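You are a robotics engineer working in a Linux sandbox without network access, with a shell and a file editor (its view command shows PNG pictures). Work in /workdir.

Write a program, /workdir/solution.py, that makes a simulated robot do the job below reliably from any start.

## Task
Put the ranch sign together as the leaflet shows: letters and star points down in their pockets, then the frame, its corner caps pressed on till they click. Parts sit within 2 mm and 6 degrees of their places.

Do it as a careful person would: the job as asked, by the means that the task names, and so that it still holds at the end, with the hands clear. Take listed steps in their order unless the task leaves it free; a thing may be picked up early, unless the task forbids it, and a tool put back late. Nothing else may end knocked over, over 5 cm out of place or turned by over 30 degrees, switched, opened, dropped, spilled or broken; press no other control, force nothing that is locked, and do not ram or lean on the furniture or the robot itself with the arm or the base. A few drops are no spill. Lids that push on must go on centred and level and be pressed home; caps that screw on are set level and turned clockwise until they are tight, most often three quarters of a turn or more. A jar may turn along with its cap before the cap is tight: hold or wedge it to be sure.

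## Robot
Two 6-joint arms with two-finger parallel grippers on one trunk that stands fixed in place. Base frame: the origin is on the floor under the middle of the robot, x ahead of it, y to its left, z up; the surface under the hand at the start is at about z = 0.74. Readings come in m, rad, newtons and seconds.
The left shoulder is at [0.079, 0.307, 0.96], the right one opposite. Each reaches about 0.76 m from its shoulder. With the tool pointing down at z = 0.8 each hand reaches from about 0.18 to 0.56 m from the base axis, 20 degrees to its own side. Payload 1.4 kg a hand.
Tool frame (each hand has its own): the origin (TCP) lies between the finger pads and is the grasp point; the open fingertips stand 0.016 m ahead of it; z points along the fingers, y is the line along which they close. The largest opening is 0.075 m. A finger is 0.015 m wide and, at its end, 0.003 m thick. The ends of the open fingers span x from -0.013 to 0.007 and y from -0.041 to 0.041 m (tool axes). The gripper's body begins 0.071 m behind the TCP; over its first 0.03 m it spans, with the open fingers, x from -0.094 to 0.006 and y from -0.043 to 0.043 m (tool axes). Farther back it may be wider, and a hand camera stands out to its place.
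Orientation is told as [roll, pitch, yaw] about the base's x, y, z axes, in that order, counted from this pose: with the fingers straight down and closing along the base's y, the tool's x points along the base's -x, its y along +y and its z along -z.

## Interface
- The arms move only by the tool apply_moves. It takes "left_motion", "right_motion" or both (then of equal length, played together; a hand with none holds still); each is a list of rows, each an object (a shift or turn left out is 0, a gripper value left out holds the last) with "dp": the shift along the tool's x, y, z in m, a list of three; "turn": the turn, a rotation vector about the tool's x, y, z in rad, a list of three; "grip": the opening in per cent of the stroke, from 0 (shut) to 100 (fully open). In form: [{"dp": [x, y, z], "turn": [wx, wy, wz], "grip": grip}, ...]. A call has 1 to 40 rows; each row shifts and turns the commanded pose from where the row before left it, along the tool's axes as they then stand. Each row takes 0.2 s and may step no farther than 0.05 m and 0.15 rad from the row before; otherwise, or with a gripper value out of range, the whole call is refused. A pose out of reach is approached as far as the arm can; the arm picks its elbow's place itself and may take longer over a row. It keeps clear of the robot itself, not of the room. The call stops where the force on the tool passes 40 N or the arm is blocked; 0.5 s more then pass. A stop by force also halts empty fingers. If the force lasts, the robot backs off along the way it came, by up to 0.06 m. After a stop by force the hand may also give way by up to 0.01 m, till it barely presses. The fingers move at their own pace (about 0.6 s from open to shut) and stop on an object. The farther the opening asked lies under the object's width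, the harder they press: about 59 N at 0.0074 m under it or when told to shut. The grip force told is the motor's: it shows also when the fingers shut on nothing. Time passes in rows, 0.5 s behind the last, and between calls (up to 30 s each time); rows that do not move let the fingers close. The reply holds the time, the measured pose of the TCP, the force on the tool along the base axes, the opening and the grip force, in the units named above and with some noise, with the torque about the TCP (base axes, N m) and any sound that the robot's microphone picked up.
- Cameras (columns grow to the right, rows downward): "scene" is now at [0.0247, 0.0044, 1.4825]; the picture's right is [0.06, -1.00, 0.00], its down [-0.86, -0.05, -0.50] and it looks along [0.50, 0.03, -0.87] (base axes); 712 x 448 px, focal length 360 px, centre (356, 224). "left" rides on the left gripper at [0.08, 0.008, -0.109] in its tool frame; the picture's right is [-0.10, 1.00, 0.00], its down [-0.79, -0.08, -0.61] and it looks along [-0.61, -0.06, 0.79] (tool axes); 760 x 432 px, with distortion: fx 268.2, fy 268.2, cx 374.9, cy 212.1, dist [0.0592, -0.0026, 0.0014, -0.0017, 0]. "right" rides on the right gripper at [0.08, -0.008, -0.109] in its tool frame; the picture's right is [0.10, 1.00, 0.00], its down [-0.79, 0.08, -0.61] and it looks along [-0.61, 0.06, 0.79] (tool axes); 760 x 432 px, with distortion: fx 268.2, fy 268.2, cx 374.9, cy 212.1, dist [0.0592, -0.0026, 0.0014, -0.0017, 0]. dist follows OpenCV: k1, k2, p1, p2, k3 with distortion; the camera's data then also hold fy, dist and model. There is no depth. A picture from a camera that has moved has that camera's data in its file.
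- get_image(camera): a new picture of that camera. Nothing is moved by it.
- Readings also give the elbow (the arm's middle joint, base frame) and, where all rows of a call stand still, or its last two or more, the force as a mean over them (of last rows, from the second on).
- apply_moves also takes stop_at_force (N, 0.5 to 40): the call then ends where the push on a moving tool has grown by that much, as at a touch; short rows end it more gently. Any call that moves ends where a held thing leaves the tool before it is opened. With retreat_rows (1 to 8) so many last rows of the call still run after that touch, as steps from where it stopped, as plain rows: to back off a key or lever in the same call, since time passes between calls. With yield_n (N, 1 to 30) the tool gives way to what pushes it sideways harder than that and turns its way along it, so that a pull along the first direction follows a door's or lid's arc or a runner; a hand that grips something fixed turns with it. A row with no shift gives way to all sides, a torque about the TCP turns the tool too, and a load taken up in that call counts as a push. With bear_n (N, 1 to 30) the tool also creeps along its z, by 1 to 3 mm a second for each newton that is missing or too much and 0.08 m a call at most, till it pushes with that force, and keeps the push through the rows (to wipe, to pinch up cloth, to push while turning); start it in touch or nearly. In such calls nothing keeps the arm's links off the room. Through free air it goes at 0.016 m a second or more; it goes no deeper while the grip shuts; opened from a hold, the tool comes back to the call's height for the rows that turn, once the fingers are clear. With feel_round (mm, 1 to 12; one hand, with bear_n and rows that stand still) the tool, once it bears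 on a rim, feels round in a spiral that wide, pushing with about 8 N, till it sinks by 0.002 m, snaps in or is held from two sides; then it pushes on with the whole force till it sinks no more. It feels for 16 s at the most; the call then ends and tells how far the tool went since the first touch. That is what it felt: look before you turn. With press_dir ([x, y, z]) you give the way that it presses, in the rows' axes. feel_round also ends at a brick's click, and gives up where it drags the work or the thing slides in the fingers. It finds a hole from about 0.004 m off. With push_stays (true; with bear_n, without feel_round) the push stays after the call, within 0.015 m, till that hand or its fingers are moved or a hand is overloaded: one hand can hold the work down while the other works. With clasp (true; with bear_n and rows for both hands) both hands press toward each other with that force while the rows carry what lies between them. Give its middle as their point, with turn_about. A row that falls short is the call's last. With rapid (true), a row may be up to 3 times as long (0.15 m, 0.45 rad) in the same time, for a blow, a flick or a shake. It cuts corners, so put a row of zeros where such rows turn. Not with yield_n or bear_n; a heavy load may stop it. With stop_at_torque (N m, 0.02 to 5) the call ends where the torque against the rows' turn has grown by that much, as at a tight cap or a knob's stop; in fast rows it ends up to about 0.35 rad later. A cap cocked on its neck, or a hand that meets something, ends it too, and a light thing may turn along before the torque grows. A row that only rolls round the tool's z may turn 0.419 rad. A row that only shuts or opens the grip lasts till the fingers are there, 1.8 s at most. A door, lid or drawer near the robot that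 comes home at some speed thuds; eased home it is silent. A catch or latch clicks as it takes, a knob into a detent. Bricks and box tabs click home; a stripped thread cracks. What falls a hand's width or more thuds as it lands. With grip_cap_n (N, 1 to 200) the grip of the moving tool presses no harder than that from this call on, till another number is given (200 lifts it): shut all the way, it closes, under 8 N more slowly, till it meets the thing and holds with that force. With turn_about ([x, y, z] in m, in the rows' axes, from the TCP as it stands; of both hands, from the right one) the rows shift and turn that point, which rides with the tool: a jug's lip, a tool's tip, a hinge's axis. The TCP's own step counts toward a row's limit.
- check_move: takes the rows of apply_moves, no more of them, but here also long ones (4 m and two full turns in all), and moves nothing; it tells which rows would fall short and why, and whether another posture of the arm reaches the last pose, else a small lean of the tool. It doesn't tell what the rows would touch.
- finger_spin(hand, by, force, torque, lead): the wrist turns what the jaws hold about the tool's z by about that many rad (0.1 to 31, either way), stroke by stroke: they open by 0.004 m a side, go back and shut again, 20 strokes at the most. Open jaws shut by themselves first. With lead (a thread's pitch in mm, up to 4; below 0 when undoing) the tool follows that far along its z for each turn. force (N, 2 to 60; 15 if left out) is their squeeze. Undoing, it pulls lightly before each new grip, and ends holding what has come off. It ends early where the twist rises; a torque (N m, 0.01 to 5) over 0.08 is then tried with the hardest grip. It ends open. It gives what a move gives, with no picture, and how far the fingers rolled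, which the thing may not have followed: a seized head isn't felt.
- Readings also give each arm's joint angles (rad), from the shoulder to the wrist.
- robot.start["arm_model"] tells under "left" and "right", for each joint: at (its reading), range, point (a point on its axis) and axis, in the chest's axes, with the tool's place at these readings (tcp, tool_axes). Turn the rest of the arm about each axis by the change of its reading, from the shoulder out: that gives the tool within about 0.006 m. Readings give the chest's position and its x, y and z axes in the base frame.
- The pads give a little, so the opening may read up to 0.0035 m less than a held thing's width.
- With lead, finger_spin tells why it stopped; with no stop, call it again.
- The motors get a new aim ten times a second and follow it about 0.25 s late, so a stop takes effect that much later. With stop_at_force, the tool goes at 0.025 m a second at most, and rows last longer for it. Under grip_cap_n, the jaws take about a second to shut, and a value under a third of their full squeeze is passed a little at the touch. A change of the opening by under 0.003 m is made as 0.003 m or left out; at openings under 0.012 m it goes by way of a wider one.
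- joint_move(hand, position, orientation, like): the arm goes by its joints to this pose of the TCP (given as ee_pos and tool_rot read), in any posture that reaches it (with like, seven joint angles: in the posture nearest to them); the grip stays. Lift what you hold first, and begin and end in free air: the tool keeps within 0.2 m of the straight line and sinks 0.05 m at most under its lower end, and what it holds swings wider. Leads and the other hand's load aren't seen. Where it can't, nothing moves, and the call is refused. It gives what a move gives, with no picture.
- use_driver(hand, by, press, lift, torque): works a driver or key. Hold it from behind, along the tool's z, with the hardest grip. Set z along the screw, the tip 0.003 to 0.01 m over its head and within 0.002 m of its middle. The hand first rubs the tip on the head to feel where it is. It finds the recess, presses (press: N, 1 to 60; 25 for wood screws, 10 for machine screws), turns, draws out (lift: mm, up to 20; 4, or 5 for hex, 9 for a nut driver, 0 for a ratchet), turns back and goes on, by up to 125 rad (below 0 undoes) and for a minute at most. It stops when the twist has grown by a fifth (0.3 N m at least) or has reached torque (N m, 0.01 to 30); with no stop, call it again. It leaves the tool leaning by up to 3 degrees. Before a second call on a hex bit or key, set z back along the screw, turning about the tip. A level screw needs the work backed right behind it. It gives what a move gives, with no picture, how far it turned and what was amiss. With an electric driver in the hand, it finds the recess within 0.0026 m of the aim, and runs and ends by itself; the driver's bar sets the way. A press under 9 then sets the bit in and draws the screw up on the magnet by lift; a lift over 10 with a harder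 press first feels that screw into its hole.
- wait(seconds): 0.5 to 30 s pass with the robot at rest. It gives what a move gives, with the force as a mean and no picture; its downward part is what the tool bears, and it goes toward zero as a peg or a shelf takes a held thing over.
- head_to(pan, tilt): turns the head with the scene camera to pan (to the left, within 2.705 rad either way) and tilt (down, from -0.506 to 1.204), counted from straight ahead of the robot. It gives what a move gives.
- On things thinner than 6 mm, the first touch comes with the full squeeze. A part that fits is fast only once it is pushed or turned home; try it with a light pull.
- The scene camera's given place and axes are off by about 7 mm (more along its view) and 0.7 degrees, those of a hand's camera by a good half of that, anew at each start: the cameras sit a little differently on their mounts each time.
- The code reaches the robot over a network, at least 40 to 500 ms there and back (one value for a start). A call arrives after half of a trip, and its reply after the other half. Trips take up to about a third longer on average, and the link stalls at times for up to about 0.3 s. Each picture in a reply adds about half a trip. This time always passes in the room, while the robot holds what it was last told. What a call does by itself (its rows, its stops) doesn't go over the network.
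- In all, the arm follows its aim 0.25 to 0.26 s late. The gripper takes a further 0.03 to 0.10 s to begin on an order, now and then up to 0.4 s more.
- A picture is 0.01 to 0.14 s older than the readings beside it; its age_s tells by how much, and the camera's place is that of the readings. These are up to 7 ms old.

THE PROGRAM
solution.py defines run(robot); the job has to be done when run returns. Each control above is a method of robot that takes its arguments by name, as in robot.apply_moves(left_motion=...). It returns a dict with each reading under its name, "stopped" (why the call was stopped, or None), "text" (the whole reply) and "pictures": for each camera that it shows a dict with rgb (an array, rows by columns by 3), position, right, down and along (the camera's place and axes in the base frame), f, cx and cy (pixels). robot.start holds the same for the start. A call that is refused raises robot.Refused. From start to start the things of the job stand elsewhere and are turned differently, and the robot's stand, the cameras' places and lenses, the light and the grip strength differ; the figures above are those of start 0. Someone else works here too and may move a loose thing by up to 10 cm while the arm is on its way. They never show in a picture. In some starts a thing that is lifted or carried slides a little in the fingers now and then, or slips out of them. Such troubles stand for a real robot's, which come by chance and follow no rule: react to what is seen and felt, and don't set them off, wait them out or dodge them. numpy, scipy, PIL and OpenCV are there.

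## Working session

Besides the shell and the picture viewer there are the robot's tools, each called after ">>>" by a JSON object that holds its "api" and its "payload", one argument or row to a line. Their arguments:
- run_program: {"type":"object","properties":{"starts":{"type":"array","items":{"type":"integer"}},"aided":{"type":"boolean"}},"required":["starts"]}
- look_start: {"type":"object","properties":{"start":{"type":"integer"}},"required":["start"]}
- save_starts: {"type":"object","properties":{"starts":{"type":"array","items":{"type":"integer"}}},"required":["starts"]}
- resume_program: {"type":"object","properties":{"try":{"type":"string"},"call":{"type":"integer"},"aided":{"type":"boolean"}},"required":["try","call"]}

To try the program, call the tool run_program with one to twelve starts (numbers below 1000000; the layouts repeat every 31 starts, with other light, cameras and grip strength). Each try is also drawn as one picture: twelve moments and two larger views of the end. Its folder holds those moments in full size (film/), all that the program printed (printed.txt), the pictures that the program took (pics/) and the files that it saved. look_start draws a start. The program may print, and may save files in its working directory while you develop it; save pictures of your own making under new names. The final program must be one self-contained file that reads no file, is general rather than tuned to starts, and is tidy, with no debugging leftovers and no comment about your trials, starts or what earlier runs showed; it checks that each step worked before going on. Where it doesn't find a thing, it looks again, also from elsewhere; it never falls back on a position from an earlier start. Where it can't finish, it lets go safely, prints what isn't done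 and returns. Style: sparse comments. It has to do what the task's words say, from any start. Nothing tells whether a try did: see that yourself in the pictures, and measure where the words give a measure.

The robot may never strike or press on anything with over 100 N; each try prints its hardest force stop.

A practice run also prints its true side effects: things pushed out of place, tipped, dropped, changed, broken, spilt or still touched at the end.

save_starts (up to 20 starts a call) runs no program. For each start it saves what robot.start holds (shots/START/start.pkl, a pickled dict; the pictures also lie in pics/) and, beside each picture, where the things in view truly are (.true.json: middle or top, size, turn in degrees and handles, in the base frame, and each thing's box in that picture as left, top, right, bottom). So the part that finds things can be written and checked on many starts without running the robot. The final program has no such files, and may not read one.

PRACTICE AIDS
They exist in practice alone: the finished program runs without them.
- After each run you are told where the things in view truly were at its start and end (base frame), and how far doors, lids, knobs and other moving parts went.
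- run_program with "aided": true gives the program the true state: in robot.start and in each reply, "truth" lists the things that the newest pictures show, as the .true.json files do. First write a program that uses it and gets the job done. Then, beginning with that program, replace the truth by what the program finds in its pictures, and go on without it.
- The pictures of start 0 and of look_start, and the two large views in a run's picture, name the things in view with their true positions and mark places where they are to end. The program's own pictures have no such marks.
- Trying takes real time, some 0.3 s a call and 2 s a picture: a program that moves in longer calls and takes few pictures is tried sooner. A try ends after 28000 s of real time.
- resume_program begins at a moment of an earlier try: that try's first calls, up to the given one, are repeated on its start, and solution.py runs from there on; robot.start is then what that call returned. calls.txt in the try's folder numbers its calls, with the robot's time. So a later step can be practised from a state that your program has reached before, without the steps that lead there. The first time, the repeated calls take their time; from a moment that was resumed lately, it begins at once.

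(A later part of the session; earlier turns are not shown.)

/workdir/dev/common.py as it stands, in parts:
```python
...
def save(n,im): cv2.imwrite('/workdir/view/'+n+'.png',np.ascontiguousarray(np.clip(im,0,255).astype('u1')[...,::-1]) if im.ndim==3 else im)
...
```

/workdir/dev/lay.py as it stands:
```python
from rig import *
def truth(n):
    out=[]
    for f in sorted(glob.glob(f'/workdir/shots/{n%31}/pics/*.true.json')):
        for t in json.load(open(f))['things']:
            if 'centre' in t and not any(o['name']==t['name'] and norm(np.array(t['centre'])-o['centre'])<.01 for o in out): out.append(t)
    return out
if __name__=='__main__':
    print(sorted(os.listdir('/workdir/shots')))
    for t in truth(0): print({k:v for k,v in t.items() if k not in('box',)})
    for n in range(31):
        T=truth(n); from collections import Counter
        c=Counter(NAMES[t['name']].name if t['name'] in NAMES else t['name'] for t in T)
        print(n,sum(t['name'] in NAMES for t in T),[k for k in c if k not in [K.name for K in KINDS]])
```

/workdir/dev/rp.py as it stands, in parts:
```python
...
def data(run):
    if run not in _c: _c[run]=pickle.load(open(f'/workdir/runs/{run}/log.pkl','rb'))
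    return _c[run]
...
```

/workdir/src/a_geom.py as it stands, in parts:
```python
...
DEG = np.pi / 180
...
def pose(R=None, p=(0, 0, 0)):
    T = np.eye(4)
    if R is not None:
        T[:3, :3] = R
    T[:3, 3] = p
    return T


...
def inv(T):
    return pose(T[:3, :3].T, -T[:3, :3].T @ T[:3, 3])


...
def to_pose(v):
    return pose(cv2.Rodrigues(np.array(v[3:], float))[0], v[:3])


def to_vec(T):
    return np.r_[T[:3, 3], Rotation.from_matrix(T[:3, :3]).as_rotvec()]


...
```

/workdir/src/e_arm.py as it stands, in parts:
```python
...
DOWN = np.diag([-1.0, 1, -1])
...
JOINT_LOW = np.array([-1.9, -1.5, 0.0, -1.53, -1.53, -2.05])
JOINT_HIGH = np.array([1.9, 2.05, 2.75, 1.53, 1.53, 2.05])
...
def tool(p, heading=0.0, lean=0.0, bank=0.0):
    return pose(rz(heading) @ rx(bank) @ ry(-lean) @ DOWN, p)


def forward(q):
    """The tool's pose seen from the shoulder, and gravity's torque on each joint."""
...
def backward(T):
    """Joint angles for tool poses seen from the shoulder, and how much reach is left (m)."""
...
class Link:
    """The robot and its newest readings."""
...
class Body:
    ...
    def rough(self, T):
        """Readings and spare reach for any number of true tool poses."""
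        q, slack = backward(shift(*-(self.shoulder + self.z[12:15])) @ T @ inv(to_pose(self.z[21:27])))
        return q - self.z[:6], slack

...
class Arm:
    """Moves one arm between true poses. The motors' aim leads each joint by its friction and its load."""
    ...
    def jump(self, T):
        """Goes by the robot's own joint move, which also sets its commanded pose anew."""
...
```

```bash
cd /workdir/dev; cat > q3.py <<'E'
from common import *
from rp import data
run,side,a,b=sys.argv[1],sys.argv[2],int(sys.argv[3]),int(sys.argv[4])
L=data(run)['log']; sh=np.array([0.06,0.3*(1 if side=='left' else -1),0.96])
def meas(q): return pose(Rotation.from_euler('xyz',q[side+'_tool_rot']).as_matrix()@DOWN,np.array(q[side+'_ee_pos'])-sh)
T=None
for k,l in enumerate(L):
    A=l['args']; r=l['reply']
    if l['name']=='joint_move' and A['hand']==side:
        T=pose(Rotation.from_euler('xyz',A['orientation']).as_matrix()@DOWN,np.array(A['position'])-sh)
    elif l['name']=='apply_moves' and side+'_motion' in A:
        qs=[]
        for row in A[side+'_motion']: T=T@to_pose(np.r_[row['dp'],row['turn']]); qs.append(np.r_[backward(T)[0],backward(T)[1]])
        qs=np.array(qs)
    else: continue
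    if a<=k+1<=b:
        M=meas(r); d=(backward(T)[0]-backward(M)[0])*1e3
        t=[x for x in r['text'].split('\n') if not x.startswith(('left','right','chest','head','clock'))]
        print(k+1,l['name'][:5],len(A.get(side+'_motion',[])),'pos',(M[:3,3]+sh).round(3),'q',backward(M)[0].round(2),'dq',d.round(0),'dp',((T-M)[:3,3]*1e3).round(0),'max',np.abs(qs[:,:6]).max(0).round(2) if l['name']!='joint_move' else '', qs[:,6].min().round(3) if l['name']!='joint_move' else '',t or '')
E
python q3.py 017_start42 right 40 74 | cut -c1-260; python q3.py 017_start48 right 130 149 | cut -c1-260
```

```text
41 apply 15 pos [ 0.707 -0.162  0.782] q [ 0.27  1.14  1.33 -0.26 -0.48  1.92] dq [ 8. -5. 20. 41.  6. -2.] dp [-11.   3. -13.] max [0.28 1.28 1.35 0.22 0.47 1.92] 0.041 
43 apply 6 pos [ 0.711 -0.165  0.827] q [ 0.26  1.04  1.33 -0.16 -0.48  1.92] dq [ -3. -21. -11.   4.   8.  -3.] dp [ 5.  0. 17.] max [0.27 1.09 1.34 0.23 0.47 1.91] 0.073 
44 apply 19 pos [ 0.32  -0.385  1.096] q [-0.33 -0.44  1.84  0.98  0.03 -0.03] dq [-6. -9. 10.  8.  7. -9.] dp [-4.  0. -3.] max [0.34 0.93 1.85 0.99 0.44 1.8 ] 0.08 
47 apply 18 pos [ 0.65  -0.182  0.8  ] q [ 0.19  1.03  1.1   0.33  0.02 -0.01] dq [ 3. 21. -3.  4. -1. -1.] dp [ -4.   1. -12.] max [0.28 1.05 1.76 0.92 0.02 0.02] 0.042 
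49 apply 10 pos [ 0.703 -0.167  0.806] q [ 0.22  1.29  0.61  0.5  -0.07  0.08] dq [ 4. 11. -9. -5. -4.  6.] dp [ 1.  2. -3.] max [0.22 1.3  1.07 0.52 0.08 0.09] 0.007 
51 apply 5 pos [ 0.713 -0.164  0.773] q [ 0.22  1.38  0.58  0.41 -0.08  0.09] dq [ 3.  5. 13. -6. -5.  9.] dp [-3.  1. -7.] max [0.22 1.38 0.61 0.46 0.09 0.1 ] 0.008 
53 apply 2 pos [ 0.71  -0.163  0.773] q [ 0.22  1.37  0.59  0.41 -0.09  0.1 ] dq [  1. -29.  16. -12.   9.   3.] dp [ 3.  3. 14.] max [0.22 1.34 0.61 0.4  0.08 0.1 ] 0.009 
54 apply 2 pos [ 0.707 -0.166  0.773] q [ 0.22  1.35  0.63  0.4  -0.08  0.09] dq [ -3. -11. -14.   9.   7.  -5.] dp [ 3. -0. 11.] max [0.22 1.34 0.61 0.41 0.07 0.09] 0.009 
55 apply 2 pos [ 0.704 -0.165  0.768] q [ 0.22  1.36  0.62  0.42 -0.08  0.09] dq [-1.  9.  3.  2. -4. -1.] dp [-2. -2. -7.] max [0.22 1.37 0.62 0.42 0.08 0.09] 0.009 
56 apply 21 pos [ 0.319 -0.384  1.094] q [-0.32 -0.44  1.85  0.98  0.02 -0.03] dq [-8. -3.  9.  3.  8. -6.] dp [-2. -0. -3.] max [0.33 1.31 1.86 0.98 0.08 0.09] 0.005 
59 apply 18 pos [ 0.651 -0.183  0.801] q [ 0.19  1.04  1.09  0.35  0.02 -0.02] dq [  5.  17.  13. -12.  -1.   2.] dp [ -4.   2. -13.] max [0.28 1.05 1.78 0.92 0.02 0.03] 0.042 
61 apply 7 pos [ 0.705 -0.167  0.813] q [ 0.22  1.17  0.88  0.24 -0.09  0.07] dq [ 5. 13.  3. -8. -4.  9.] dp [-2.  3. -8.] max [0.23 1.18 1.05 0.41 0.09 0.08] 0.025 
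63 apply 5 pos [ 0.705 -0.166  0.773] q [ 0.22  1.23  0.93  0.13 -0.09  0.08] dq [  5.  20.   8. -11.  -6.   7.] dp [ -4.   2. -14.] max [0.23 1.25 0.93 0.2  0.1  0.09] 0.029 
65 apply 1 pos [ 0.705 -0.166  0.77 ] q [ 0.22  1.23  0.93  0.12 -0.1   0.09] dq [ 5. 14.  4. -2. -4.  3.] dp [ -4.   2. -10.] max [0.23 1.25 0.93 0.12 0.1  0.09] 0.031 
66 apply 1 pos [ 0.705 -0.166  0.77 ] q [ 0.22  1.23  0.93  0.12 -0.1   0.09] dq [ 4. 14.  5. -2. -3.  3.] dp [ -4.   2. -10.] max [0.23 1.25 0.93 0.12 0.1  0.09] 0.031 
67 apply 23 pos [0.296 0.136 0.78 ] q [ 1.06  0.67  2.04 -0.43  0.05 -0.04] dq [ 1. 11.  5. -7.  4. -4.] dp [-2. -2. -5.] max [1.06 1.17 2.04 0.44 0.1  0.09] 0.027 
69 apply 8 pos [0.295 0.135 0.771] q [ 1.07  0.7   2.05 -0.48  0.04 -0.04] dq [ 1. 24. 13. 35. -5. -4.] dp [ -8. -15. -20.] max [1.07 0.72 2.06 0.48 0.04 0.05] 0.196 
70 apply 1 pos [0.296 0.137 0.774] q [ 1.07  0.69  2.05 -0.49  0.04 -0.04] dq [ 2. 26. 13. 45. -5. -3.] dp [ -9. -17. -23.] max [1.07 0.72 2.06 0.44 0.04 0.05] 0.2 
71 apply 6 pos [0.296 0.136 0.825] q [ 1.06  0.54  2.12 -0.49  0.04 -0.04] dq [  6.   1. -94. 158.  -6.   5.] dp [1. 6. 5.] max [1.07 0.64 2.05 0.44 0.04 0.04] 0.193 
72 apply 22 pos [ 0.312 -0.406  1.061] q [-0.51 -0.48  2.01  0.86  0.21 -0.1 ] dq [ 175.   35. -179.  121. -169.   72.] dp [ 8. 21. 39.] max [1.02 0.5  2.11 0.98 0.05 0.04] 0.155 
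73 joint 0 pos [ 0.32  -0.387  1.093] q [-0.34 -0.44  1.85  0.96  0.04 -0.04] dq [10.  2. -7.  3. -8.  8.] dp [1. 1. 2.] max   
130 apply 7 pos [ 0.549 -0.112  0.796] q [ 0.54  0.87  2.11 -0.94 -0.3  -1.45] dq [  5. -18.   9. -12.  -4.   9.] dp [-0.  2.  8.] max [0.55 0.99 2.12 0.95 0.3  1.46] 0.177 
131 apply 20 pos [ 0.329 -0.386  1.084] q [-0.3  -0.38  1.83  0.97 -0.01  0.01] dq [ -6.   2. -18.  10.  11.   8.] dp [0. 0. 5.] max [0.54 0.79 2.13 0.98 0.3  1.46] 0.151 
134 apply 16 pos [ 0.56  -0.1    0.807] q [0.38 1.03 0.97 0.77 0.01 0.  ] dq [ 5. 19.  1. -3.  6. -8.] dp [ -4.   2. -10.] max [0.38 1.05 1.75 0.95 0.02 0.01] 0.031 
136 apply 10 pos [ 0.6   -0.081  0.807] q [ 0.45  1.11  0.88  0.68 -0.41  0.68] dq [ 2. 20. -6.  6. -7.  6.] dp [-2. -1. -9.] max [0.46 1.13 0.96 0.8  0.42 0.69] 0.024 
138 apply 5 pos [ 0.598 -0.083  0.764] q [ 0.46  1.16  0.95  0.57 -0.42  0.72] dq [  4.  22.  -4.   2. -14.  10.] dp [ -4.  -1. -11.] max [0.46 1.18 0.95 0.64 0.43 0.73] 0.029 
140 apply 1 pos [ 0.596 -0.084  0.759] q [ 0.46  1.17  0.95  0.57 -0.43  0.73] dq [ 4. 15. -6.  4. -7.  3.] dp [-2.  0. -6.] max [0.46 1.18 0.95 0.57 0.43 0.73] 0.032 
141 apply 1 pos [ 0.597 -0.084  0.76 ] q [ 0.46  1.17  0.95  0.58 -0.43  0.73] dq [ 4. 13. -1. -1. -8.  3.] dp [-2.  0. -7.] max [0.46 1.18 0.95 0.57 0.43 0.73] 0.032 
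142 apply 33 pos [0.299 0.143 0.775] q [ 0.99  0.9   2.25 -1.13  0.51 -1.52] dq [  3.  14.  -7. -13.  10.  -6.] dp [-2.  2. -2.] max [0.99 1.11 2.3  1.14 0.52 1.53] 0.025 
144 apply 8 pos [0.297 0.141 0.765] q [ 0.99  0.94  2.25 -1.17  0.51 -1.51] dq [ 2. 24.  4. 45. -5. 13.] dp [ -7. -10. -23.] max [1.   0.96 2.25 1.19 0.52 1.52] 0.237 
145 apply 1 pos [0.298 0.142 0.767] q [ 0.99  0.94  2.25 -1.18  0.51 -1.51] dq [ 2. 24.  3. 57. -3. 15.] dp [ -7. -10. -25.] max [1.   0.96 2.25 1.13 0.5  1.5 ] 0.239 
146 apply 6 pos [0.291 0.132 0.774] q [ 1.    0.9   2.31 -1.22  0.5  -1.51] dq [  17. -100.  138.  -61.  -13.   13.] dp [-19. -18.  22.] max [1.01 0.89 2.45 1.28 0.5  1.51] 0.251 
147 apply 27 pos [ 0.348 -0.366  1.07 ] q [-0.19 -0.35  1.87  0.91 -0.08  0.09] dq [-121.  -29.  -59.   73.   68.  -77.] dp [-18. -23.  20.] max [0.99 0.78 2.36 1.13 0.5  1.52] 0.151 
148 joint 0 pos [ 0.333 -0.386  1.079] q [-0.3  -0.37  1.84  0.96 -0.02  0.02] dq [-10.  -7. -12.   8.  13. -11.] dp [-1. -1.  5.] max   
```

```bash
cd /workdir/dev; cat > q4.py <<'E'
from common import *
from rp import data
np.set_printoptions(suppress=True,linewidth=220,precision=1,sign=' ',formatter={'float':lambda v:'%5.1f'%v})
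run=sys.argv[1]; R=data(run)['rests']; cnt=0
def aim(r):
    side,n,goal,play,load,trim,q,held,k=r
    w=forward(goal)[1]; fr=Arm.FRICTION+Arm.DRAG*np.abs(w-load)+trim[1]
    return goal+trim[0]+Arm.SAG*w+play*fr+load/Arm.STIFFNESS, fr, w
for i,r in enumerate(R):
    if np.abs(r[5]).max()>0 and cnt<int(sys.argv[2]):
        p=R[i-1]
        if np.abs(p[5]).max()==0:
            a,fr,w=aim(p); print(f'#{p[8]} q',p[2],' fr',fr*1e3,'\n     play',p[3],'aim-q',(a-p[6])*1e3,'err',(p[6]-p[2])*1e3); cnt+=1
        a,fr,w=aim(r); a0=aim(p)[0]
        print('     play',r[3],'aim-q',(a-r[6])*1e3,'err',(r[6]-r[2])*1e3,'moved',(r[6]-p[6])*1e3)
E
python q4.py 017_start48 14
```

```text
#19 q [  0.5   1.4   0.7   0.0   0.2  -1.7]  fr [  4.3  22.2   9.2   9.6   5.5   5.5] 
     play [  1.0   1.0  -1.0  -1.0   0.0  -1.0] aim-q [  3.2  19.7 -14.0   5.8   2.6  -8.2] err [  1.1  -0.2   1.6 -17.0  -2.3   2.7]
     play [ -0.9   1.0  -1.0   1.0   1.0  -1.0] aim-q [ -3.1  23.7 -17.0   7.9   7.3  -8.6] err [ -1.1   3.0 -12.2  -0.0   0.9  -1.0] moved [ -1.7   3.4 -14.1  17.1   2.2  -3.2]
#36 q [  0.4   1.3   0.9   0.0   0.2  -1.7]  fr [  4.3  21.6   9.0   9.2   5.5   5.5] 
     play [  1.0   1.0  -1.0  -1.0   1.0  -1.0] aim-q [  5.1  19.5 -13.6  -8.1   6.3  -4.6] err [ -0.8  -0.5   1.6  -2.7  -0.8  -0.9]
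     play [  0.9   1.0  -1.0   1.0   1.0  -1.0] aim-q [  4.3  15.4  -3.3  -3.3   6.1  -4.8] err [ -0.6   8.4 -19.6  11.0   3.8  -1.6] moved [ -0.0  10.6 -23.8  15.0   4.8  -0.4]
#53 q [  0.4   1.2   1.1   0.2   0.2  -1.8]  fr [  4.3  20.8   8.7   8.1   5.5   5.5] 
     play [  1.0   1.0  -1.0  -1.0   1.0  -0.9] aim-q [  4.3  20.0 -21.9   0.5   7.1  -6.0] err [  0.0  -1.7  10.3  -9.9  -1.6   0.8]
     play [  0.2   1.0  -1.0   1.0   1.0  -1.0] aim-q [  1.1  20.8 -21.8  10.0   9.7  -2.6] err [ -0.9   2.2  -7.4  -3.2   0.7  -5.1] moved [ -0.9   4.6 -19.3   8.0   2.3  -5.9]
#70 q [  0.5   1.1   1.2   0.4   0.0  -1.6]  fr [  4.3  20.0   8.3   7.0   5.5   5.5] 
     play [  0.9   1.0   1.0  -1.0   1.0  -1.0] aim-q [  3.2  14.3  12.5  -2.4  10.1  -8.5] err [  0.8   3.3  -7.0  -5.7  -4.6   3.0]
     play [ -0.3   0.2   1.0   1.0   1.0  -1.0] aim-q [ -0.3  -1.4  10.6   4.6  15.3 -11.2] err [ -1.3   2.2  -5.9   1.4  -4.2   1.3] moved [ -2.0  -1.8   2.9   6.0   0.7  -2.0]
#85 q [  0.3   1.2   0.8   0.9   0.6  -1.3]  fr [  4.3  20.3   7.9   4.2   5.5   5.5] 
     play [ -1.0   1.0  -1.0  -1.0   1.0  -1.0] aim-q [ -3.0  19.9  -1.5  -1.9  12.5  -7.6] err [ -1.3  -2.1  -9.0  -2.6  -7.0   2.1]
     play [  0.2   1.0   1.0   1.0   1.0  -1.0] aim-q [  0.4  14.5   8.0   3.2  12.6  -8.2] err [  0.8  10.4  -2.7   0.6   1.0  -1.0] moved [  2.3  10.8   8.8   2.1   8.1  -2.9]
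     play [ -0.6  -1.0   1.0   0.2   0.0   0.0] aim-q [ -0.4 -29.6   7.5   2.0   2.7   1.0] err [ -1.7   6.8   0.5   0.8   1.0  -2.1] moved [ -2.4  -3.8   3.6   0.0  -0.0  -1.0]
     play [  1.0  -1.0   0.6  -0.7  -0.9   1.0] aim-q [  2.1 -29.5   5.5  -5.7  -3.6   5.1] err [  2.1  -0.1  -1.7   7.6  -1.7   1.5] moved [  3.8  -7.0  -2.2   6.8  -2.7   3.5]
#107 q [  0.2   1.1   1.2   0.4   0.2   1.2]  fr [  4.3  19.7   8.1   6.4   5.5   5.5] 
     play [ -1.0   1.0   1.0  -1.0   1.0   0.4] aim-q [ -6.8  15.9   7.7  -6.0  13.8   4.2] err [  2.5   1.5  -2.3  -1.3  -8.3  -1.8]
     play [ -1.0   1.0  -1.0   1.0   1.0   1.0] aim-q [ -5.5  15.0  -6.2   0.3  10.4   6.1] err [ -0.4   5.7  -4.6   5.2   2.8   1.0] moved [ -3.1   3.4   0.4   4.4  11.4   2.7]
#164 q [ -0.3   0.4   2.5  -0.0  -0.5   1.0]  fr [  4.3  11.0   5.3   5.1   5.5   5.5] 
     play [  1.0   1.0   1.0  -1.0  -1.0   1.0] aim-q [  2.2   9.3   5.9 -12.6 -10.5   4.6] err [  2.1   0.5  -2.2   7.0   5.0   0.9]
     play [  1.0   1.0  -1.0   1.0  -1.0   1.0] aim-q [  1.6   7.5 -13.1   6.5 -11.2   7.9] err [  2.6   1.2   6.2  -2.0  -1.5  -1.2] moved [  3.8   6.6  -2.2  -0.8  -8.2   8.3]
     play [ -1.0  -0.3  -1.0   1.0   0.6   1.0] aim-q [ -1.8  -5.2  -9.9  -4.9   3.9   8.0] err [ -2.5  -0.4  -3.2  11.5  -1.8  -0.1] moved [ -5.2  -1.7  -9.3  13.4  -0.3   1.0]
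#184 q [  0.3   1.0   1.3   0.3   0.1   1.3]  fr [  4.3  19.4   8.1   6.8   5.5   5.5] 
     play [ -1.0   1.0   1.0  -1.0   1.0  -1.0] aim-q [ -5.4  18.6   2.4  -3.7   8.4  -8.1] err [  1.1  -1.5   3.0  -4.0  -2.9   2.6]
     play [ -1.0   1.0  -1.0   1.0   1.0  -1.0] aim-q [ -4.0  17.7 -10.7   2.0   5.8  -8.0] err [ -0.6   4.0  -0.1   3.8   0.8  -0.7] moved [ -2.1   5.0  -1.4   6.6   3.9  -3.6]
#217 q [  0.3   1.1   1.2   0.4   0.1   1.3]  fr [  4.3  19.8   8.2   6.7   5.5   5.5] 
     play [ -1.0   1.0  -1.0  -1.0   1.0  -0.1] aim-q [ -4.8  18.1 -13.9  -4.2   3.5   0.2] err [  0.5  -0.6   2.9  -3.5   2.0  -0.8]
     play [ -1.0   1.0  -1.0   1.0  -1.0  -0.1] aim-q [ -4.9  17.3 -15.6   5.4  -4.2  -0.3] err [  0.7   3.1  -3.5   0.4  -1.3  -0.1] moved [  0.1   5.0  -9.2   5.5  -3.2   0.6]
#232 q [  0.3   1.3   0.6   1.2   0.0   1.6]  fr [  4.3  20.3   7.7   3.1   5.5   5.5] 
     play [ -1.0   1.0   1.0  -1.0  -1.0  -1.0] aim-q [ -4.1  17.8  -6.4  -1.8  -8.2 -10.4] err [ -0.2   0.0  11.5  -1.3   2.7   4.9]
     play [  0.2  -0.4  -1.0  -1.0  -1.0  -1.0] aim-q [  0.4  -6.4 -29.6  18.0 -10.4 -10.3] err [  0.5  -1.0  19.4 -13.9   0.7  -1.5] moved [  1.6  -9.1  25.3 -22.8  -2.4 -11.3]
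     play [ -0.4   0.8  -1.0   1.0  -1.0   0.5] aim-q [ -1.0  21.4 -42.4  20.0 -10.6   2.2] err [ -0.6  -1.5  12.8 -16.9   0.2  -0.5] moved [ -1.1  -0.3  -6.8  -2.9  -0.5   1.0]
     play [  0.2   1.0  -1.0   1.0  -1.0   1.0] aim-q [ -1.5  25.5 -42.5  27.2  -8.6   2.4] err [  2.4   0.7   0.0  -7.2  -1.9   3.5] moved [  3.0   2.2 -12.9   9.7  -2.1   4.0]
#253 q [  0.3   1.0   1.4   0.3   0.0   1.5]  fr [  4.3  19.0   8.0   7.0   5.5   5.5] 
     play [ -0.3   1.0  -1.0  -1.0  -0.9  -1.0] aim-q [ -1.0  15.5 -13.4   7.8  -5.6  -3.4] err [ -0.3   1.3   2.7 -15.8   0.7  -2.1]
     play [  0.4   1.0  -1.0   1.0  -1.0  -0.3] aim-q [ -0.4  17.6 -17.3  12.9  -5.2   0.4] err [  2.4   1.3  -0.4  -6.9  -2.4  -1.6] moved [  2.7   1.2  -5.7  10.4  -2.9   0.2]
#286 q [  0.3   1.0   1.2   0.4   0.1   1.3]  fr [  4.3  19.6   8.2   6.8   5.5   5.5] 
     play [ -0.9   1.0  -0.0  -1.0   1.0  -1.0] aim-q [ -4.9  19.0  -8.3 -11.3  10.1  -6.5] err [  1.2  -1.7   5.3   3.6  -4.6   1.0]
     play [ -0.4   1.0  -1.0  -1.0   1.0  -1.0] aim-q [ -2.1  17.8 -15.9  -4.1   9.3  -7.4] err [  0.4   4.2  -0.9  -4.7  -1.4  -0.0] moved [ -0.7   6.7  -7.2  -8.0   3.3  -1.2]
#301 q [  0.3   1.3   0.7   1.2   0.0   1.6]  fr [  4.3  20.2   7.7   3.1   5.5   5.5] 
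     play [ -0.5   1.0   1.0  -1.0  -1.0  -1.0] aim-q [ -1.9  29.0 -29.7  21.1  -7.7 -11.6] err [ -0.2 -11.2  34.8 -24.2   2.2   6.1]
     play [  0.9   1.0  -1.0   1.0  -1.0  -1.0] aim-q [  0.6  30.3 -23.8  12.9  -8.7 -11.5] err [  3.6   5.0  13.6  -9.8  -1.0  -0.6] moved [  4.2  13.7 -15.5  11.1  -3.4  -1.9]
     play [ -1.0  -1.0  -1.0   1.0   0.0  -0.4] aim-q [ -2.6 -24.1 -20.4   5.3  -2.2  -2.7] err [ -1.2   1.5  -3.4   7.6   0.8  -3.3] moved [ -4.7  -3.5 -17.1  17.5   1.8  -2.7]
#322 q [  0.3   0.9   1.5   0.2  -0.1   1.7]  fr [  4.3  18.6   7.9   7.0   5.5   5.5] 
     play [ -0.7   1.0  -1.0  -1.0  -1.0  -0.4] aim-q [ -2.7  18.8 -14.8   4.1  -6.9  -3.8] err [ -0.6  -2.3   4.3 -12.1   1.4   1.8]
     play [  0.7   1.0  -1.0   1.0  -1.0  -1.0] aim-q [  2.3  20.5 -22.1  13.9 -10.1  -9.0] err [  1.0   1.7   1.2  -7.9   2.2   1.6] moved [  1.6   4.2  -2.8   3.5   0.8  -0.1]
```

```bash
cd /workdir/dev; cat common.py; cat p1.py; ls /workdir/runs/017_start38/ /workdir/runs/017_start38/film | head -40; ls /workdir/runs/017_start38/pics | grep scene | head -30; ls *.pkl
```

```text
import os
os.environ['OMP_NUM_THREADS']=os.environ['OPENBLAS_NUM_THREADS']='1'
import glob,pickle,time,json,sys
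def note(*a,**k): pass
def keep_sight(s): pass
def keep_rest(*a): pass
def mmdeg(T): return (to_vec(T)/spread(1,1,1,1,1,1)).round(1)
for _f in sorted(glob.glob('/workdir/src/*.py')): exec(compile(open(_f).read(),_f,'exec'))
np.set_printoptions(suppress=True,precision=4,linewidth=200)
def save(n,im): cv2.imwrite('/workdir/view/'+n+'.png',np.ascontiguousarray(np.clip(im,0,255).astype('u1')[...,::-1]) if im.ndim==3 else im)
def pics(run):
    L=pickle.load(open(f'/workdir/runs/{run}/log.pkl','rb')); out={}
    for i,l in enumerate(L):
        if l['name']=='get_image':
            c=l['args']['camera']; p=dict(l['reply']['pictures'][c]); p.update(cam=c,tag=l.get('tag'),state=l['state'],cmd=l.get('cmd')); out[i]=p
    return out
def overlay(v,items,scale=2,roi=None,col=(0,255,255)):
    ids,_,_=v.paint(items)
    x0,y0,x1,y1=roi or (0,0,v.w,v.h)
    U,V=np.meshgrid((np.arange(int((x1-x0)*scale))+.5)/scale-.5+x0,(np.arange(int((y1-y0)*scale))+.5)/scale-.5+y0)
    im=v.read(np.stack([U,V],-1),v.rgb)
    k=ids[np.round((V+.5)*FINE-.5).astype(int).clip(0,ids.shape[0]-1),np.round((U+.5)*FINE-.5).astype(int).clip(0,ids.shape[1]-1)]
    e=(k!=np.roll(k,1,0))|(k!=np.roll(k,1,1)); e&=((np.arange(e.shape[0])[:,None]//2+np.arange(e.shape[1])//2)%2==0)
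    im[e]=col; return im
def montage(t,n):
    t=list(t)
    while len(t)%n: t.append(t[0]*0)
    return np.vstack([np.hstack(t[j:j+n]) for j in range(0,len(t),n)])
def label(im,s): return cv2.putText(np.ascontiguousarray(np.clip(im,0,255).astype('u1')),str(s),(4,16),0,.5,(255,255,0),1)
_COL=[(230,25,75),(60,180,75),(0,130,200),(245,130,48),(145,30,180),(70,200,200),(240,50,230),(128,128,0),(0,0,0),(128,0,0),(0,0,128),(128,128,128)]
def plot(sets,title='',xl=None,yl=None,size=(430,330),line=False):
    im=np.full((size[1],size[0],3),255,'u1'); X=np.concatenate([np.ravel(s[0]) for s in sets]); Y=np.concatenate([np.ravel(s[1]) for s in sets])
    xl=xl or (X.min(),X.max()+1e-9); yl=yl or (Y.min(),Y.max()+1e-9)
    f=lambda x,y:(int(30+(x-xl[0])/(xl[1]-xl[0])*(size[0]-40)),int(size[1]-18-(y-yl[0])/(yl[1]-yl[0])*(size[1]-38)))
    def ticks(a,b):
        st=10**np.floor(np.log10((b-a)/3)); st*=[k for k in (1,2,5,10) if (b-a)/(st*k)<9][0]; return np.arange(np.ceil(a/st),b/st+1e-9)*st
    for x in ticks(*xl): cv2.line(im,f(x,yl[0]),f(x,yl[1]),(220,220,220)); cv2.putText(im,'%g'%round(x,6),(f(x,0)[0]-8,size[1]-4),0,.35,(0,0,0))
    for y in ticks(*yl): cv2.line(im,f(xl[0],y),f(xl[1],y),(220,220,220)); cv2.putText(im,'%g'%round(y,6),(1,f(0,y)[1]+3),0,.35,(0,0,0))
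    for k,s in enumerate(sets):
        P=[f(x,y) for x,y in zip(s[0],s[1])]
        for p in P: cv2.circle(im,p,2,_COL[k%12],-1)
        if line: cv2.polylines(im,[np.array(P)],False,_COL[k%12])
    cv2.putText(im,title,(34,13),0,.45,(0,0,0)); return im
from lay import *
from collections import Counter
class FakeArm:
    def __init__(s,side): s.side=side; s.sign=1 if side=='left' else -1; s.body=Body(s.sign)
S=pickle.load(open(sys.argv[1],'rb')); done=set(); arms=[FakeArm('left'),FakeArm('right')]
for k,p in S.items():
    n=int(k.split('start')[1])%31
    if n in done or (len(sys.argv)>2 and n not in eval(sys.argv[2])): continue
    done.add(n); s=Survey(View(p)); b=s.bench; b.parts=[q for q in s.loose_parts() if q.score>.7]; b.others=s.obstacles(b.parts); o=[]; t0=time.time(); moves=0
    for kinds in (LETTER_KINDS,[STAR],[SHORT],[LONG],[CAP]):
        last=None
        for it in range(25):
            parts=sorted(b.loose(kinds),key=lambda p:(p is not last,KINDS.index(p.kind),norm((p.T-b.board)[:2,3])))
            if not parts: break
            for part in parts:
                P=Planner(b,arms,part,Counter()); m=P.best()
                if m: break
            if m:
                moves+=1; w=(' '+part.kind.name[:2]+':')*(part is not last)+'%s%d'%(m.arm.side[0].upper(),round(m.grasp.lean/DEG))+('(%.0f)'%P.total if P.total>6 and part is not last else '')
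                if m.place is not None and getattr(m.entries[0],'bank',0): w+='b%d'%round(m.entries[0].bank/DEG)
                part.T=m.end; part.place=m.place; last=part; o.append(w); continue
            for part in parts:
                d=best_drag(b,arms,part)
                if d: break
            r=min(norm(part.T[:2,3]-a.body.shoulder[:2]) for a in arms)
            if d:
                o.append(' ~%s r%.3f %s%d/%.0f'%(part.kind.name[:2],r,d.arm.side[0],tilt_of(d.start@pose(DOWN))/DEG,1e3*d.arm.body.rough(d.start)[1])); part.T=d.stroke@part.T; last=None
            else:
                o.append(' NONE %s r%.3f'%(part.kind.name,r)); part.place=b.open_places(part.kind)[0]; part.T=b.goal(part.kind,part.place)
    print(n,moves,'%.0fs'%(time.time()-t0),''.join(o))
/workdir/runs/017_start38/:
calls.txt
film
film.png
log.pkl
out.txt
pics
printed.txt
solution.py

/workdir/runs/017_start38/film:
00_0s.png
01_24s.png
02_59s.png
03_86s.png
04_116s.png
05_162s.png
06_208s.png
07_275s.png
08_335s.png
09_395s.png
10_475s.png
11_501s.png
000_scene.json
000_scene.png
004_scene.json
004_scene.png
006_scene.json
006_scene.png
036_scene.json
036_scene.png
087_scene.json
087_scene.png
089_scene.json
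089_scene.png
106_scene.json
106_scene.png
126_scene.json
126_scene.png
145_scene.json
145_scene.png
164_scene.json
164_scene.png
185_scene.json
185_scene.png
203_scene.json
203_scene.png
208_scene.json
208_scene.png
213_scene.json
213_scene.png
218_scene.json
218_scene.png
bfit.pkl
bposes.pkl
gfit.pkl
j1.pkl
layouts.pkl
surveys.pkl
t5.pkl
```

```bash
cd /workdir; cat src/g_survey.py
```

```text
# ---------------------------------------------------------------- the table from the head's camera

CELL = 0.002
TABLE = np.array([(-0.64, -0.218), (0.64, -0.218), (0.64, 0.46), (-0.64, 0.46)])


def ramp(x, zero, one):
    return np.clip((x - zero) / (one - zero), 0, 1).astype(np.float32)


def disc(size):
    return cv2.getStructuringElement(cv2.MORPH_ELLIPSE, (size, size))


def blobs(mask, least):
    _, labels, stats, _ = cv2.connectedComponentsWithStats(mask.astype(np.uint8))
    return [np.argwhere(labels == k)[:, ::-1] for k in np.argsort(-stats[:, 4]) if k and stats[k, 4] >= least]


class Chart:
    """A picture laid flat on a level plane; columns run along x and rows along y."""

    def __init__(self, view, camera, low, high, z, cell=CELL):
        self.eye, self.low, self.z, self.cell = camera[:3, 3], np.array(low), z, cell
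        self.xy = np.stack(np.meshgrid(*(np.arange(a, b, cell) for a, b in zip(low, high))), -1)
        uv = view.project(apply(inv(camera), np.insert(self.xy, 2, z, -1)))
        self.rgb, self.seen = view.read(uv.clip(-1e4, 1e4), view.rgb), view.inside(uv)

    def cast(self, X, z):
        """Where the rays through these points meet another height."""
        return self.eye + (X - self.eye) * (self.eye[2] - z) / np.maximum(self.eye[2] - X[..., 2:], 0.02)

    def cells(self, X):
        return (self.cast(X, self.z)[..., :2] - self.low) / self.cell

    def point(self, cell, z):
        return self.cast(np.insert(self.low + np.array(cell) * self.cell, 2, self.z, -1), z)

    def cover(self, X, grow=0):
        mask = np.zeros(self.seen.shape, np.uint8)
        cv2.fillConvexPoly(mask, np.round(hull(self.cells(X))).astype(np.int32), 1)
        return cv2.dilate(mask, disc(1 + 2 * grow)) > 0

    def turned(self, image, yaw):
        """The image turned so that the direction yaw runs along its rows, and the way back."""
        size = int(np.hypot(*image.shape))
        M = np.c_[rz(yaw)[:2, :2], np.array(image.shape[::-1]) / 2 - rz(yaw)[:2, :2] @ (size / 2, size / 2)]
        return cv2.warpAffine(image, M, (size, size), flags=cv2.INTER_LINEAR | cv2.WARP_INVERSE_MAP), M


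def best_of(score):
    _, top, _, at = cv2.minMaxLoc(score)
    return top, np.array(at, float)


def find_board(view):
    chart = Chart(view, view.told, (0.22, -0.4), (0.85, 0.5), FACE_Z, 0.004)
    r, g, b = np.moveaxis(chart.rgb / np.median(chart.rgb[chart.seen], 0), -1, 0)
    brown, found = np.float32((r > 1.25 * b) & (r > 1.1 * g) & chart.seen), []
    for yaw in np.arange(-120, -59, 4) * DEG:
        image, back = chart.turned(brown, yaw)
        top, at = best_of(2 * cv2.blur(image, (89, 67)) - cv2.blur(image, (99, 77)))
        found.append((top, yaw, *chart.point(back @ (*at, 1), FACE_Z)))
    _, yaw, x, y, z = max(found)
    return flat(x, y, z, yaw)


class Survey:
    """Finds the loose parts, and whatever else stands on the table, by their colours and outlines."""

    def __init__(self, view, bench=None, hands=(), camera=None, kinds=KINDS):
        self.view, self.bench, self.kinds = view, bench or Bench(find_board(view)), kinds
        self.camera = self.aim_camera(bench is None) if camera is None else camera
        if self.camera is None:
            return
        bench = self.bench
        table = apply(bench.board, np.insert(TABLE, 2, TABLE_Z - FACE_Z, 1))
        chart = self.chart = Chart(view, self.camera, table.min(0)[:2] - 0.05, table.max(0)[:2] + 0.03, FACE_Z)
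        self.known = (chart.cover(table) | chart.cover(table + (0, 0, 0.018))) & chart.seen
        self.board = chart.cover(apply(bench.board, BOARD.V), 1)
        r, g, b = np.moveaxis(chart.rgb / self.table_grey(), -1, 0)
        brightest = np.maximum(r, np.maximum(g, b))
        self.cream, self.red = ramp(np.minimum(g, b), 1.12, 1.42), ramp(r - 1.9 * g + 0.5 * b, -0.1, 0.2)
        self.wood = ramp(r - b, 0.25, 0.5) * ramp(g, 0.7, 0.9) * ramp(np.abs(b / (g + 0.01) - 0.68), 0.17, 0.1)
        self.dark = ramp(brightest, 0.72, 0.5) * ramp(r - b, 0.2, 0.08)
        self.vivid = brightest - np.minimum(r, np.minimum(g, b)) > 0.35
        self.known &= cv2.morphologyEx(np.uint8(brightest < 0.62) * ~self.board, cv2.MORPH_OPEN, disc(17)) == 0
        if camera is None:
            bench.leaflet = self.find_leaflet() or bench.leaflet
        if bench.leaflet:
            self.known &= ~chart.cover(bench.leaflet.sheet, 2)
        for points in hands:
            self.known &= ~chart.cover(points, 3)
        for part in bench.parts:
            if part.kind.whole in kinds:
                self.known &= ~chart.cover(apply(part.T, part.kind.shape.V), 1)

    def aim_camera(self, first):
        """Where the camera is, by the board's outline. The first picture fixes the board's own place."""
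        bench, told = self.bench, self.view.told
        rows = [row for row in bench.scenery(told) if row[2] is True or row[2].place is not None]
        fit = self.view.fit([row[:2] for row in rows], range(len(rows)), inv(told) @ bench.board,
                            spread(15, 15, 8, 0.7, 0.7, 2), (16, 8, 3, 2), 3)
        if fit.share < 0.4:
            return None
        if first:
            bench.board = level(told @ fit.T, FACE_Z)
        return bench.board @ inv(fit.T)

    def table_grey(self):
        rgb, free = self.chart.rgb, self.known & ~self.board
        grey = np.median(rgb[free], 0)
        n = rgb / grey
        bare = np.float32(free & (np.ptp(n, axis=-1) < 0.15) & (n[..., 1] > 0.6) & (n[..., 1] < 1.25))
        return (cv2.blur(rgb * bare[..., None], (41, 41)) + 0.1 * grey) / (cv2.blur(bare, (41, 41)) + 0.1)[..., None]

    def find_leaflet(self):
        """The upright white sheet, as an obstacle that leans back from its foot."""
        view, chart = self.view, self.chart
        grey = np.median(chart.rgb[self.known & ~self.board], 0)
        white = np.uint8((view.even > np.minimum(1.35 * grey, 235)).all(-1))
        white[int(0.62 * view.h):] = 0
        for pixels in blobs(white, 1500)[:3]:
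            outline = np.float32(hull(pixels))
            quad = cv2.approxPolyDP(outline, 0.03 * cv2.arcLength(outline, True), True)[:, 0]
            if len(quad) != 4:
                continue
            quad = quad[np.argsort(-quad[:, 1])]
            rays = apply(self.camera, np.c_[(quad - view.c) / view.f, np.ones(4)])
            A, B, C, D = chart.cast(rays, TABLE_Z)
            if not 0.2 < norm(A - B) < 0.6 or norm(A + B - 2 * self.bench.board[:3, 3]) > 0.9:
                continue
            top = np.clip(chart.eye[2] - (chart.eye[2] - TABLE_Z) * norm(A - B) / norm(C - D), 0.9, 1.1)
            C, D = chart.cast(rays[2:], top)
            along = (B - A) / norm(B - A)
            normal = np.cross(along, (C + D - A - B) / 2)
            normal *= np.sign(normal @ (chart.eye - A)) / norm(normal)
            back = -0.25 * normal[:2] / norm(normal[:2])
            feet = [A[:2] - 0.005 * along[:2], B[:2] + 0.005 * along[:2]]
            block = Block(feet + [p + back for p in feet], top, (normal, normal @ A + 0.005))
            block.sheet = np.array([A, B, C, D])
            return block

    def stencil(self, kind, T, origin, size):
        """Weights for a part's look at T: for its top or whole outline, and against a rim round it."""
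        X, fine = apply(T, kind.shape.V), np.zeros((4 * size, 4 * size), np.uint8)
        cells = self.chart.cells(X) - origin
        loops = [cells[loop] for loop in kind.shape.faces[-1][0]] if kind in LETTER_KINDS else [hull(cells)]
        cv2.fillPoly(fine, [np.round(4 * loop + 1.5).astype(np.int32) for loop in loops], 255)
        inside = cv2.GaussianBlur(cv2.resize(fine, (size, size), interpolation=cv2.INTER_AREA) / np.float32(255),
                                  (0, 0), 0.6)
        weights = (2 * inside - 1) * cv2.dilate(np.uint8(inside > 0.5), disc(7))
        return np.float32(weights / np.abs(weights).sum())

    def small_parts(self, kinds, colour):
        """Candidates as (score, part) at each patch of this colour."""
        chart, found = self.chart, []
        size = 2 * int(kinds[0].radius / CELL + 9)
        field = np.pad((2 * colour - 1) * self.known, size)
        solid = cv2.morphologyEx(np.uint8(colour * self.known > 0.5), cv2.MORPH_OPEN, disc(3))
        for cells in blobs(cv2.morphologyEx(solid, cv2.MORPH_CLOSE, disc(5)), 25)[:14]:
            middle = cells.mean(0).round()
            low, high = np.minimum(cells.min(0) + 3, middle - 6), np.maximum(cells.max(0) - 3, middle + 6)
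            (x0, y0), (x1, y1) = (low + size // 2).astype(int), (high + 3 * size // 2).astype(int)
            floor = self.bench.floor(chart.point(middle, FACE_Z + 0.01))
            spot = chart.point(middle, floor + 0.012)
            for kind in kinds:
                yaws = np.arange(0, kind.period or 1e-6, 7.5 * DEG)
                scores = np.array([cv2.matchTemplate(field[y0:y1, x0:x1], self.stencil(
                    kind, flat(*spot[:2], floor, yaw), middle - size // 2, size), cv2.TM_CCORR) for yaw in yaws])
                for _ in range(1 + int(len(cells) * CELL ** 2 > 2.2 * kind.radius ** 2) * 2):
                    k, j, i = np.unravel_index(scores.argmax(), scores.shape)
                    at = chart.point(low + (i, j), floor + 0.012)
                    found.append((scores[k, j, i], Part(kind, flat(*at[:2], floor, yaws[k]))))
                    scores[:, max(j - 6, 0):j + 7, max(i - 6, 0):i + 7] = -1
        return found

    def rails(self):
        chart, found = self.chart, []
        face = chart.cover(apply(self.bench.board, np.insert(box(0.16, 0.114), 2, 0, 1)), 0)
        field = np.float32((2 * self.wood - 1) * (self.known & (face | ~self.board)))
        field = cv2.resize(field, None, fx=0.5, fy=0.5, interpolation=cv2.INTER_AREA)
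        for yaw in np.arange(0, 180, 1.5) * DEG:
            image, back = chart.turned(field, yaw)
            for kind in (LONG, SHORT):
                n = 2 * int(kind.outline[:, 0].max() / CELL / 2) + 1
                inside, longer, wider = (cv2.boxFilter(image, -1, size, normalize=False)
                                         for size in ((n, 5), (n + 12, 5), (n, 9)))
                score = (0.5 * inside / (5 * n) - 0.3 * (longer - inside) / 60 - 0.2 * (wider - inside) / (4 * n))
                score[inside < 0.3 * 5 * n] = 0
                for _ in range(3):
                    top, at = best_of(score)
                    if top < 0.4:
                        break
                    cv2.rectangle(score, tuple((at - (n, 3)).astype(int)), tuple((at + (n, 3)).astype(int)), 0, -1)
                    cell = 2 * (back @ (*at, 1)) + 0.5
                    floor = self.bench.floor(chart.point(cell, FACE_Z + 0.016))
                    found.append((top, Part(kind, flat(*chart.point(cell, floor + 0.016)[:2], floor, yaw))))
        return found

    def loose_parts(self):
        """The best candidates that don't overlap, no more of a kind than are still to be placed."""
        found = (self.small_parts(LETTER_KINDS, self.cream) + self.small_parts([STAR], self.red)
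                 + self.small_parts([CAP], self.dark) + self.rails())
        parts, taken = [], np.zeros(self.known.shape, bool)
        for score, part in sorted(found, key=lambda row: -row[0]):
            kind = part.kind
            if (score < 0.45 or kind not in self.kinds or any(alike(p, part) for p in self.bench.ruled_out)
                    or sum(p.kind.whole is kind for p in parts + self.bench.parts) >= len(kind.places)):
                continue
            cover = self.chart.cover(apply(part.T, np.insert(kind.outline, 2, kind.height, 1)))
            if (cover & taken).sum() < 0.25 * cover.sum():
                part.score = score  #DEV
                parts.append(part)
                taken |= cover
        return parts

    def obstacles(self, parts):
        chart, rest = self.chart, (self.vivid | (self.cream > 0.5)) & self.known & ~self.board
        for part in parts:
            rest &= ~chart.cover(apply(part.T, part.kind.shape.V), 4)
        things = [chart.point(cells, TABLE_Z + 0.012)[:, :2] for cells in blobs(cv2.erode(np.uint8(rest), disc(3)), 60)]
        return [Block(grown(hull(P), 0.003), TABLE_Z + 0.045) for P in things]
```

```bash
cd /workdir/dev; python - <<'E'
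from common import *
a=cv2.imread('/workdir/runs/017_start38/pics/006_scene.png')[...,::-1]; b=cv2.imread('/workdir/runs/017_start38/pics/218_scene.png')[...,::-1]
save('a',np.hstack([cv2.resize(x,None,fx=1.1,fy=1.1) for x in (a,b)]))
E
python p1.py surveys.pkl "[7]"
```

```text
7 25 4s  R:R20L0 A:R20L0 N:L10 C:L10 ~H r0.646 r40/22 H:R35 st:R35L28 st:L35 st:L41 st:R0L28 ~st r0.728 r66/30 st:R46(10)L41 sh:L10 sh:L20 lo:L0 ~lo r0.699 l51/22 ~lo r0.654 l40/33 ~lo r0.610 l40/27 lo:L20(7)b17 ca:R0 ca:R0L0 ca:R41 ca:R35L35
```

View /workdir/view/a.png

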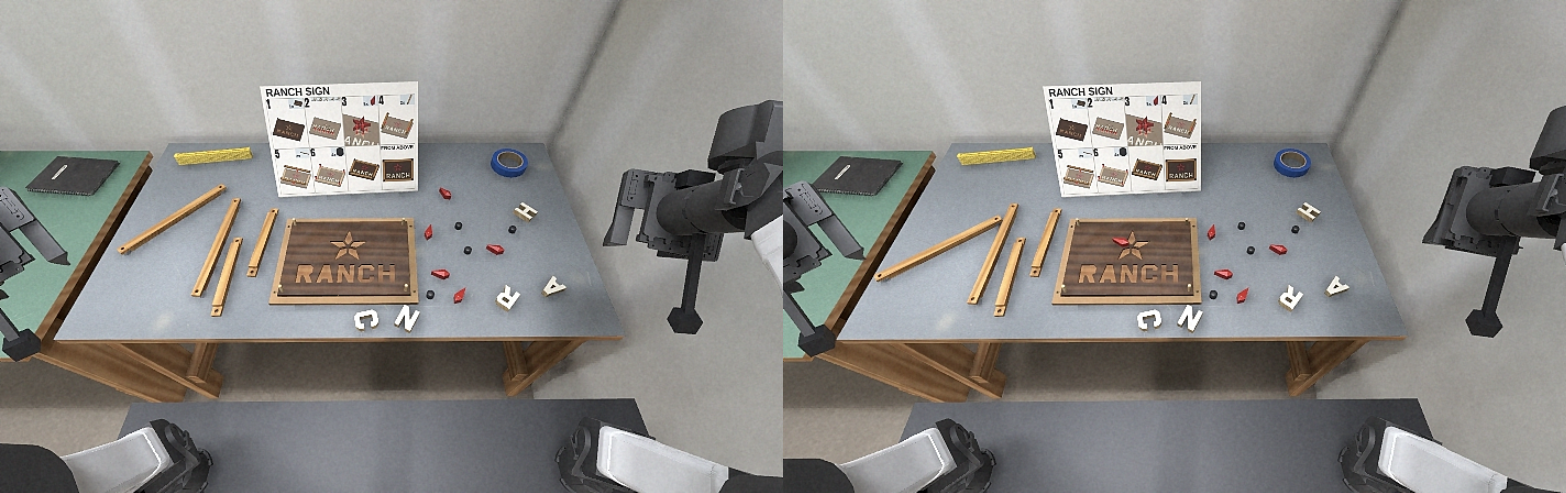

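```bash
cd /workdir; cat dev/build.py; cp -r src src_017; cat src/a_geom.py src/e_arm.py > solution.py; cat >> solution.py <<'E'

import pickle
def note(*a,**k): pass
def keep_rest(*a): pass
def lens_place(s): return np.eye(4)
def run(robot):
    link=Link(robot); arms=[Arm(link,s) for s in ('left','right')]
    arms[0].jump(tool((0.28, 0.49, 1.08), 0.72, 0.7)); a=arms[1]
    a.jump(tool((0.5,-0.15,0.9),0.3,0.4)); rng=np.random.default_rng(0); out=[]; q0=a.aim
    while len(out)<700:
        p=np.array([rng.uniform(.2,.42),rng.uniform(-.35,.32),rng.uniform(.755,.87)]); w=p-a.body.shoulder
        T=tool(p,np.arctan2(w[1],w[0])+rng.uniform(-2,2),rng.uniform(-30,46)*DEG); q,s=a.body.rough(T)
        if s<.004 or np.minimum(q-JOINT_LOW,JOINT_HIGH-q).min()<.05: continue
        rows=[]; A=a.told; qs=[q0+(q-q0)*k/16 for k in range(1,17)]
        for x in qs:
            B=forward(x)[0]; st=to_vec(inv(A)@B); rows.append({'dp':st[:3].tolist(),'turn':st[3:].tolist()}); A=B
        try: r=robot.check_move(right_motion=rows); r={k:v for k,v in r.items() if k!='pictures'}
        except robot.Refused as e: r={'text':'REFUSED '+str(e)}
        out.append((qs,r))
    pickle.dump(out,open('cm.pkl','wb'))
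E
```

```text
import glob,sys,re
src=''.join(open(f).read() for f in sorted(glob.glob('/workdir/src/*.py')))
if sys.argv[1]=='final':
    src=''.join(l for l in src.splitlines(True) if not l.rstrip().endswith('#DEV')).replace('dev_stages(STAGES)','STAGES').replace('except Trouble as trouble:  #','except Trouble:  #')
else:
    src="import os\nos.environ['OMP_NUM_THREADS']=os.environ['OPENBLAS_NUM_THREADS']='1'\n"+src+open('/workdir/dev/devblock.py').read()+'_CFG = dict(%s)\n'%(sys.argv[2] if len(sys.argv)>2 else '')
open('/workdir/solution.py','w').write(src); compile(src,'solution.py','exec'); print(len(src.splitlines()),'lines')
```

>>> {"api": "run_program", "payload": {
  "starts": [0],
  "aided": true
}}

```text
start 0: the program ran to its end; ended at 173 s after 702 calls; force stops 0; side effects: none; picture: runs/018_start0/film.png
truly, at the start (base frame, m): wooden r letter middle [0.388, -0.305, 0.749], turned -28.0 degrees; wooden a letter middle [0.414, -0.158, 0.749], turned 118.0 degrees; wooden n letter middle [0.496, -0.222, 0.749], turned 176.0 degrees; wooden c letter middle [0.298, 0.012, 0.749], turned -97.0 degrees; wooden h letter middle [0.301, -0.388, 0.749], turned 150.0 degrees; star point middle [0.457, -0.311, 0.751], turned -25.0 degrees; star point middle [0.548, -0.117, 0.751], turned -91.0 degrees; star point middle [0.667, -0.356, 0.751], turned 26.0 degrees; star point middle [0.335, -0.142, 0.751], turned -59.0 degrees; star point middle [0.688, -0.119, 0.751], turned 162.0 degrees; short frame rail middle [0.525, 0.33, 0.748], turned 180.0 degrees; long frame rail middle [0.531, 0.471, 0.748], turned 7.0 degrees; short frame rail middle [0.501, 0.373, 0.748], turned 1.0 degrees; long frame rail middle [0.551, 0.616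, 0.748], turned -162.0 degrees; corner cap middle [0.672, 0.037, 0.748], turned 157.0 degrees; corner cap middle [0.493, -0.39, 0.748], turned 66.0 degrees
truly, at the end (base frame, m): wooden r letter middle [0.388, -0.305, 0.749], turned -28.0 degrees; wooden a letter middle [0.414, -0.158, 0.749], turned 118.0 degrees; wooden n letter middle [0.496, -0.222, 0.749], turned 176.0 degrees; wooden c letter middle [0.298, 0.012, 0.749], turned -97.0 degrees; wooden h letter middle [0.301, -0.388, 0.749], turned 150.0 degrees; star point middle [0.457, -0.311, 0.751], turned -25.0 degrees; star point middle [0.548, -0.117, 0.751], turned -91.0 degrees; star point middle [0.667, -0.356, 0.751], turned 26.0 degrees; star point middle [0.335, -0.142, 0.751], turned -59.0 degrees; star point middle [0.688, -0.119, 0.751], turned 162.0 degrees; short frame rail middle [0.525, 0.33, 0.748], turned 180.0 degrees; long frame rail middle [0.531, 0.471, 0.748], turned 7.0 degrees; short frame rail middle [0.501, 0.373, 0.748], turned 1.0 degrees; long frame rail middle [0.551, 0.616, 0.748], turned -162.0 degrees; corner cap middle [0.672, 0.037, 0.748], turned 157.0 degrees; corner cap middle [0.493, -0.39, 0.748], turned 66.0 degrees
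```

```bash
cd /workdir/dev; cat > q5.py <<'E'
from common import *
import re
from collections import Counter
D=pickle.load(open('/workdir/runs/018_start0/cm.pkl','rb'))
c=Counter(re.sub(r'[-\d.]+','#',r['text'])[:200] for _,r in D)
for t,n in c.most_common(12): print(n,t)
print([r['text'] for _,r in D if 'itself' in r['text']][:4])
E
python q5.py
```

```text
630 every row is in reach
35 right hand would fall short: row # (row #: the arm would meet the robot's body; short by # m and # rad; no clear posture reaches the last pose from here; it does with the tool turned by [#, #, #] rad 
12 right hand would fall short: row #, # (row #: the arm would meet the robot's body; short by # m and # rad; no clear posture reaches the last pose from here; it does with the tool turned by [#, #, #] r
6 right hand would fall short: row # (row #: the arm would meet the robot's body; short by # m and # rad; no clear posture reaches the last pose from here)
4 right hand would fall short: row #, #, #, # (row #: the arm would meet the robot's body; short by # m and # rad; no clear posture reaches the last pose from here; it does with the tool turned by [#, #
4 right hand would fall short: row #, #, # (row #: the arm would meet the robot's body; short by # m and # rad; no clear posture reaches the last pose from here)
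4 right hand would fall short: row #, # (row #: the arm would meet the robot's body; short by # m and # rad; no clear posture reaches the last pose from here)
3 right hand would fall short: row #, #, # (row #: the arm would meet the robot's body; short by # m and # rad; no clear posture reaches the last pose from here; it does with the tool turned by [#, #, #
2 right hand would fall short: row #, #, #, # (row #: the arm would meet the robot's body; short by # m and # rad; no clear posture reaches the last pose from here)
[]
```

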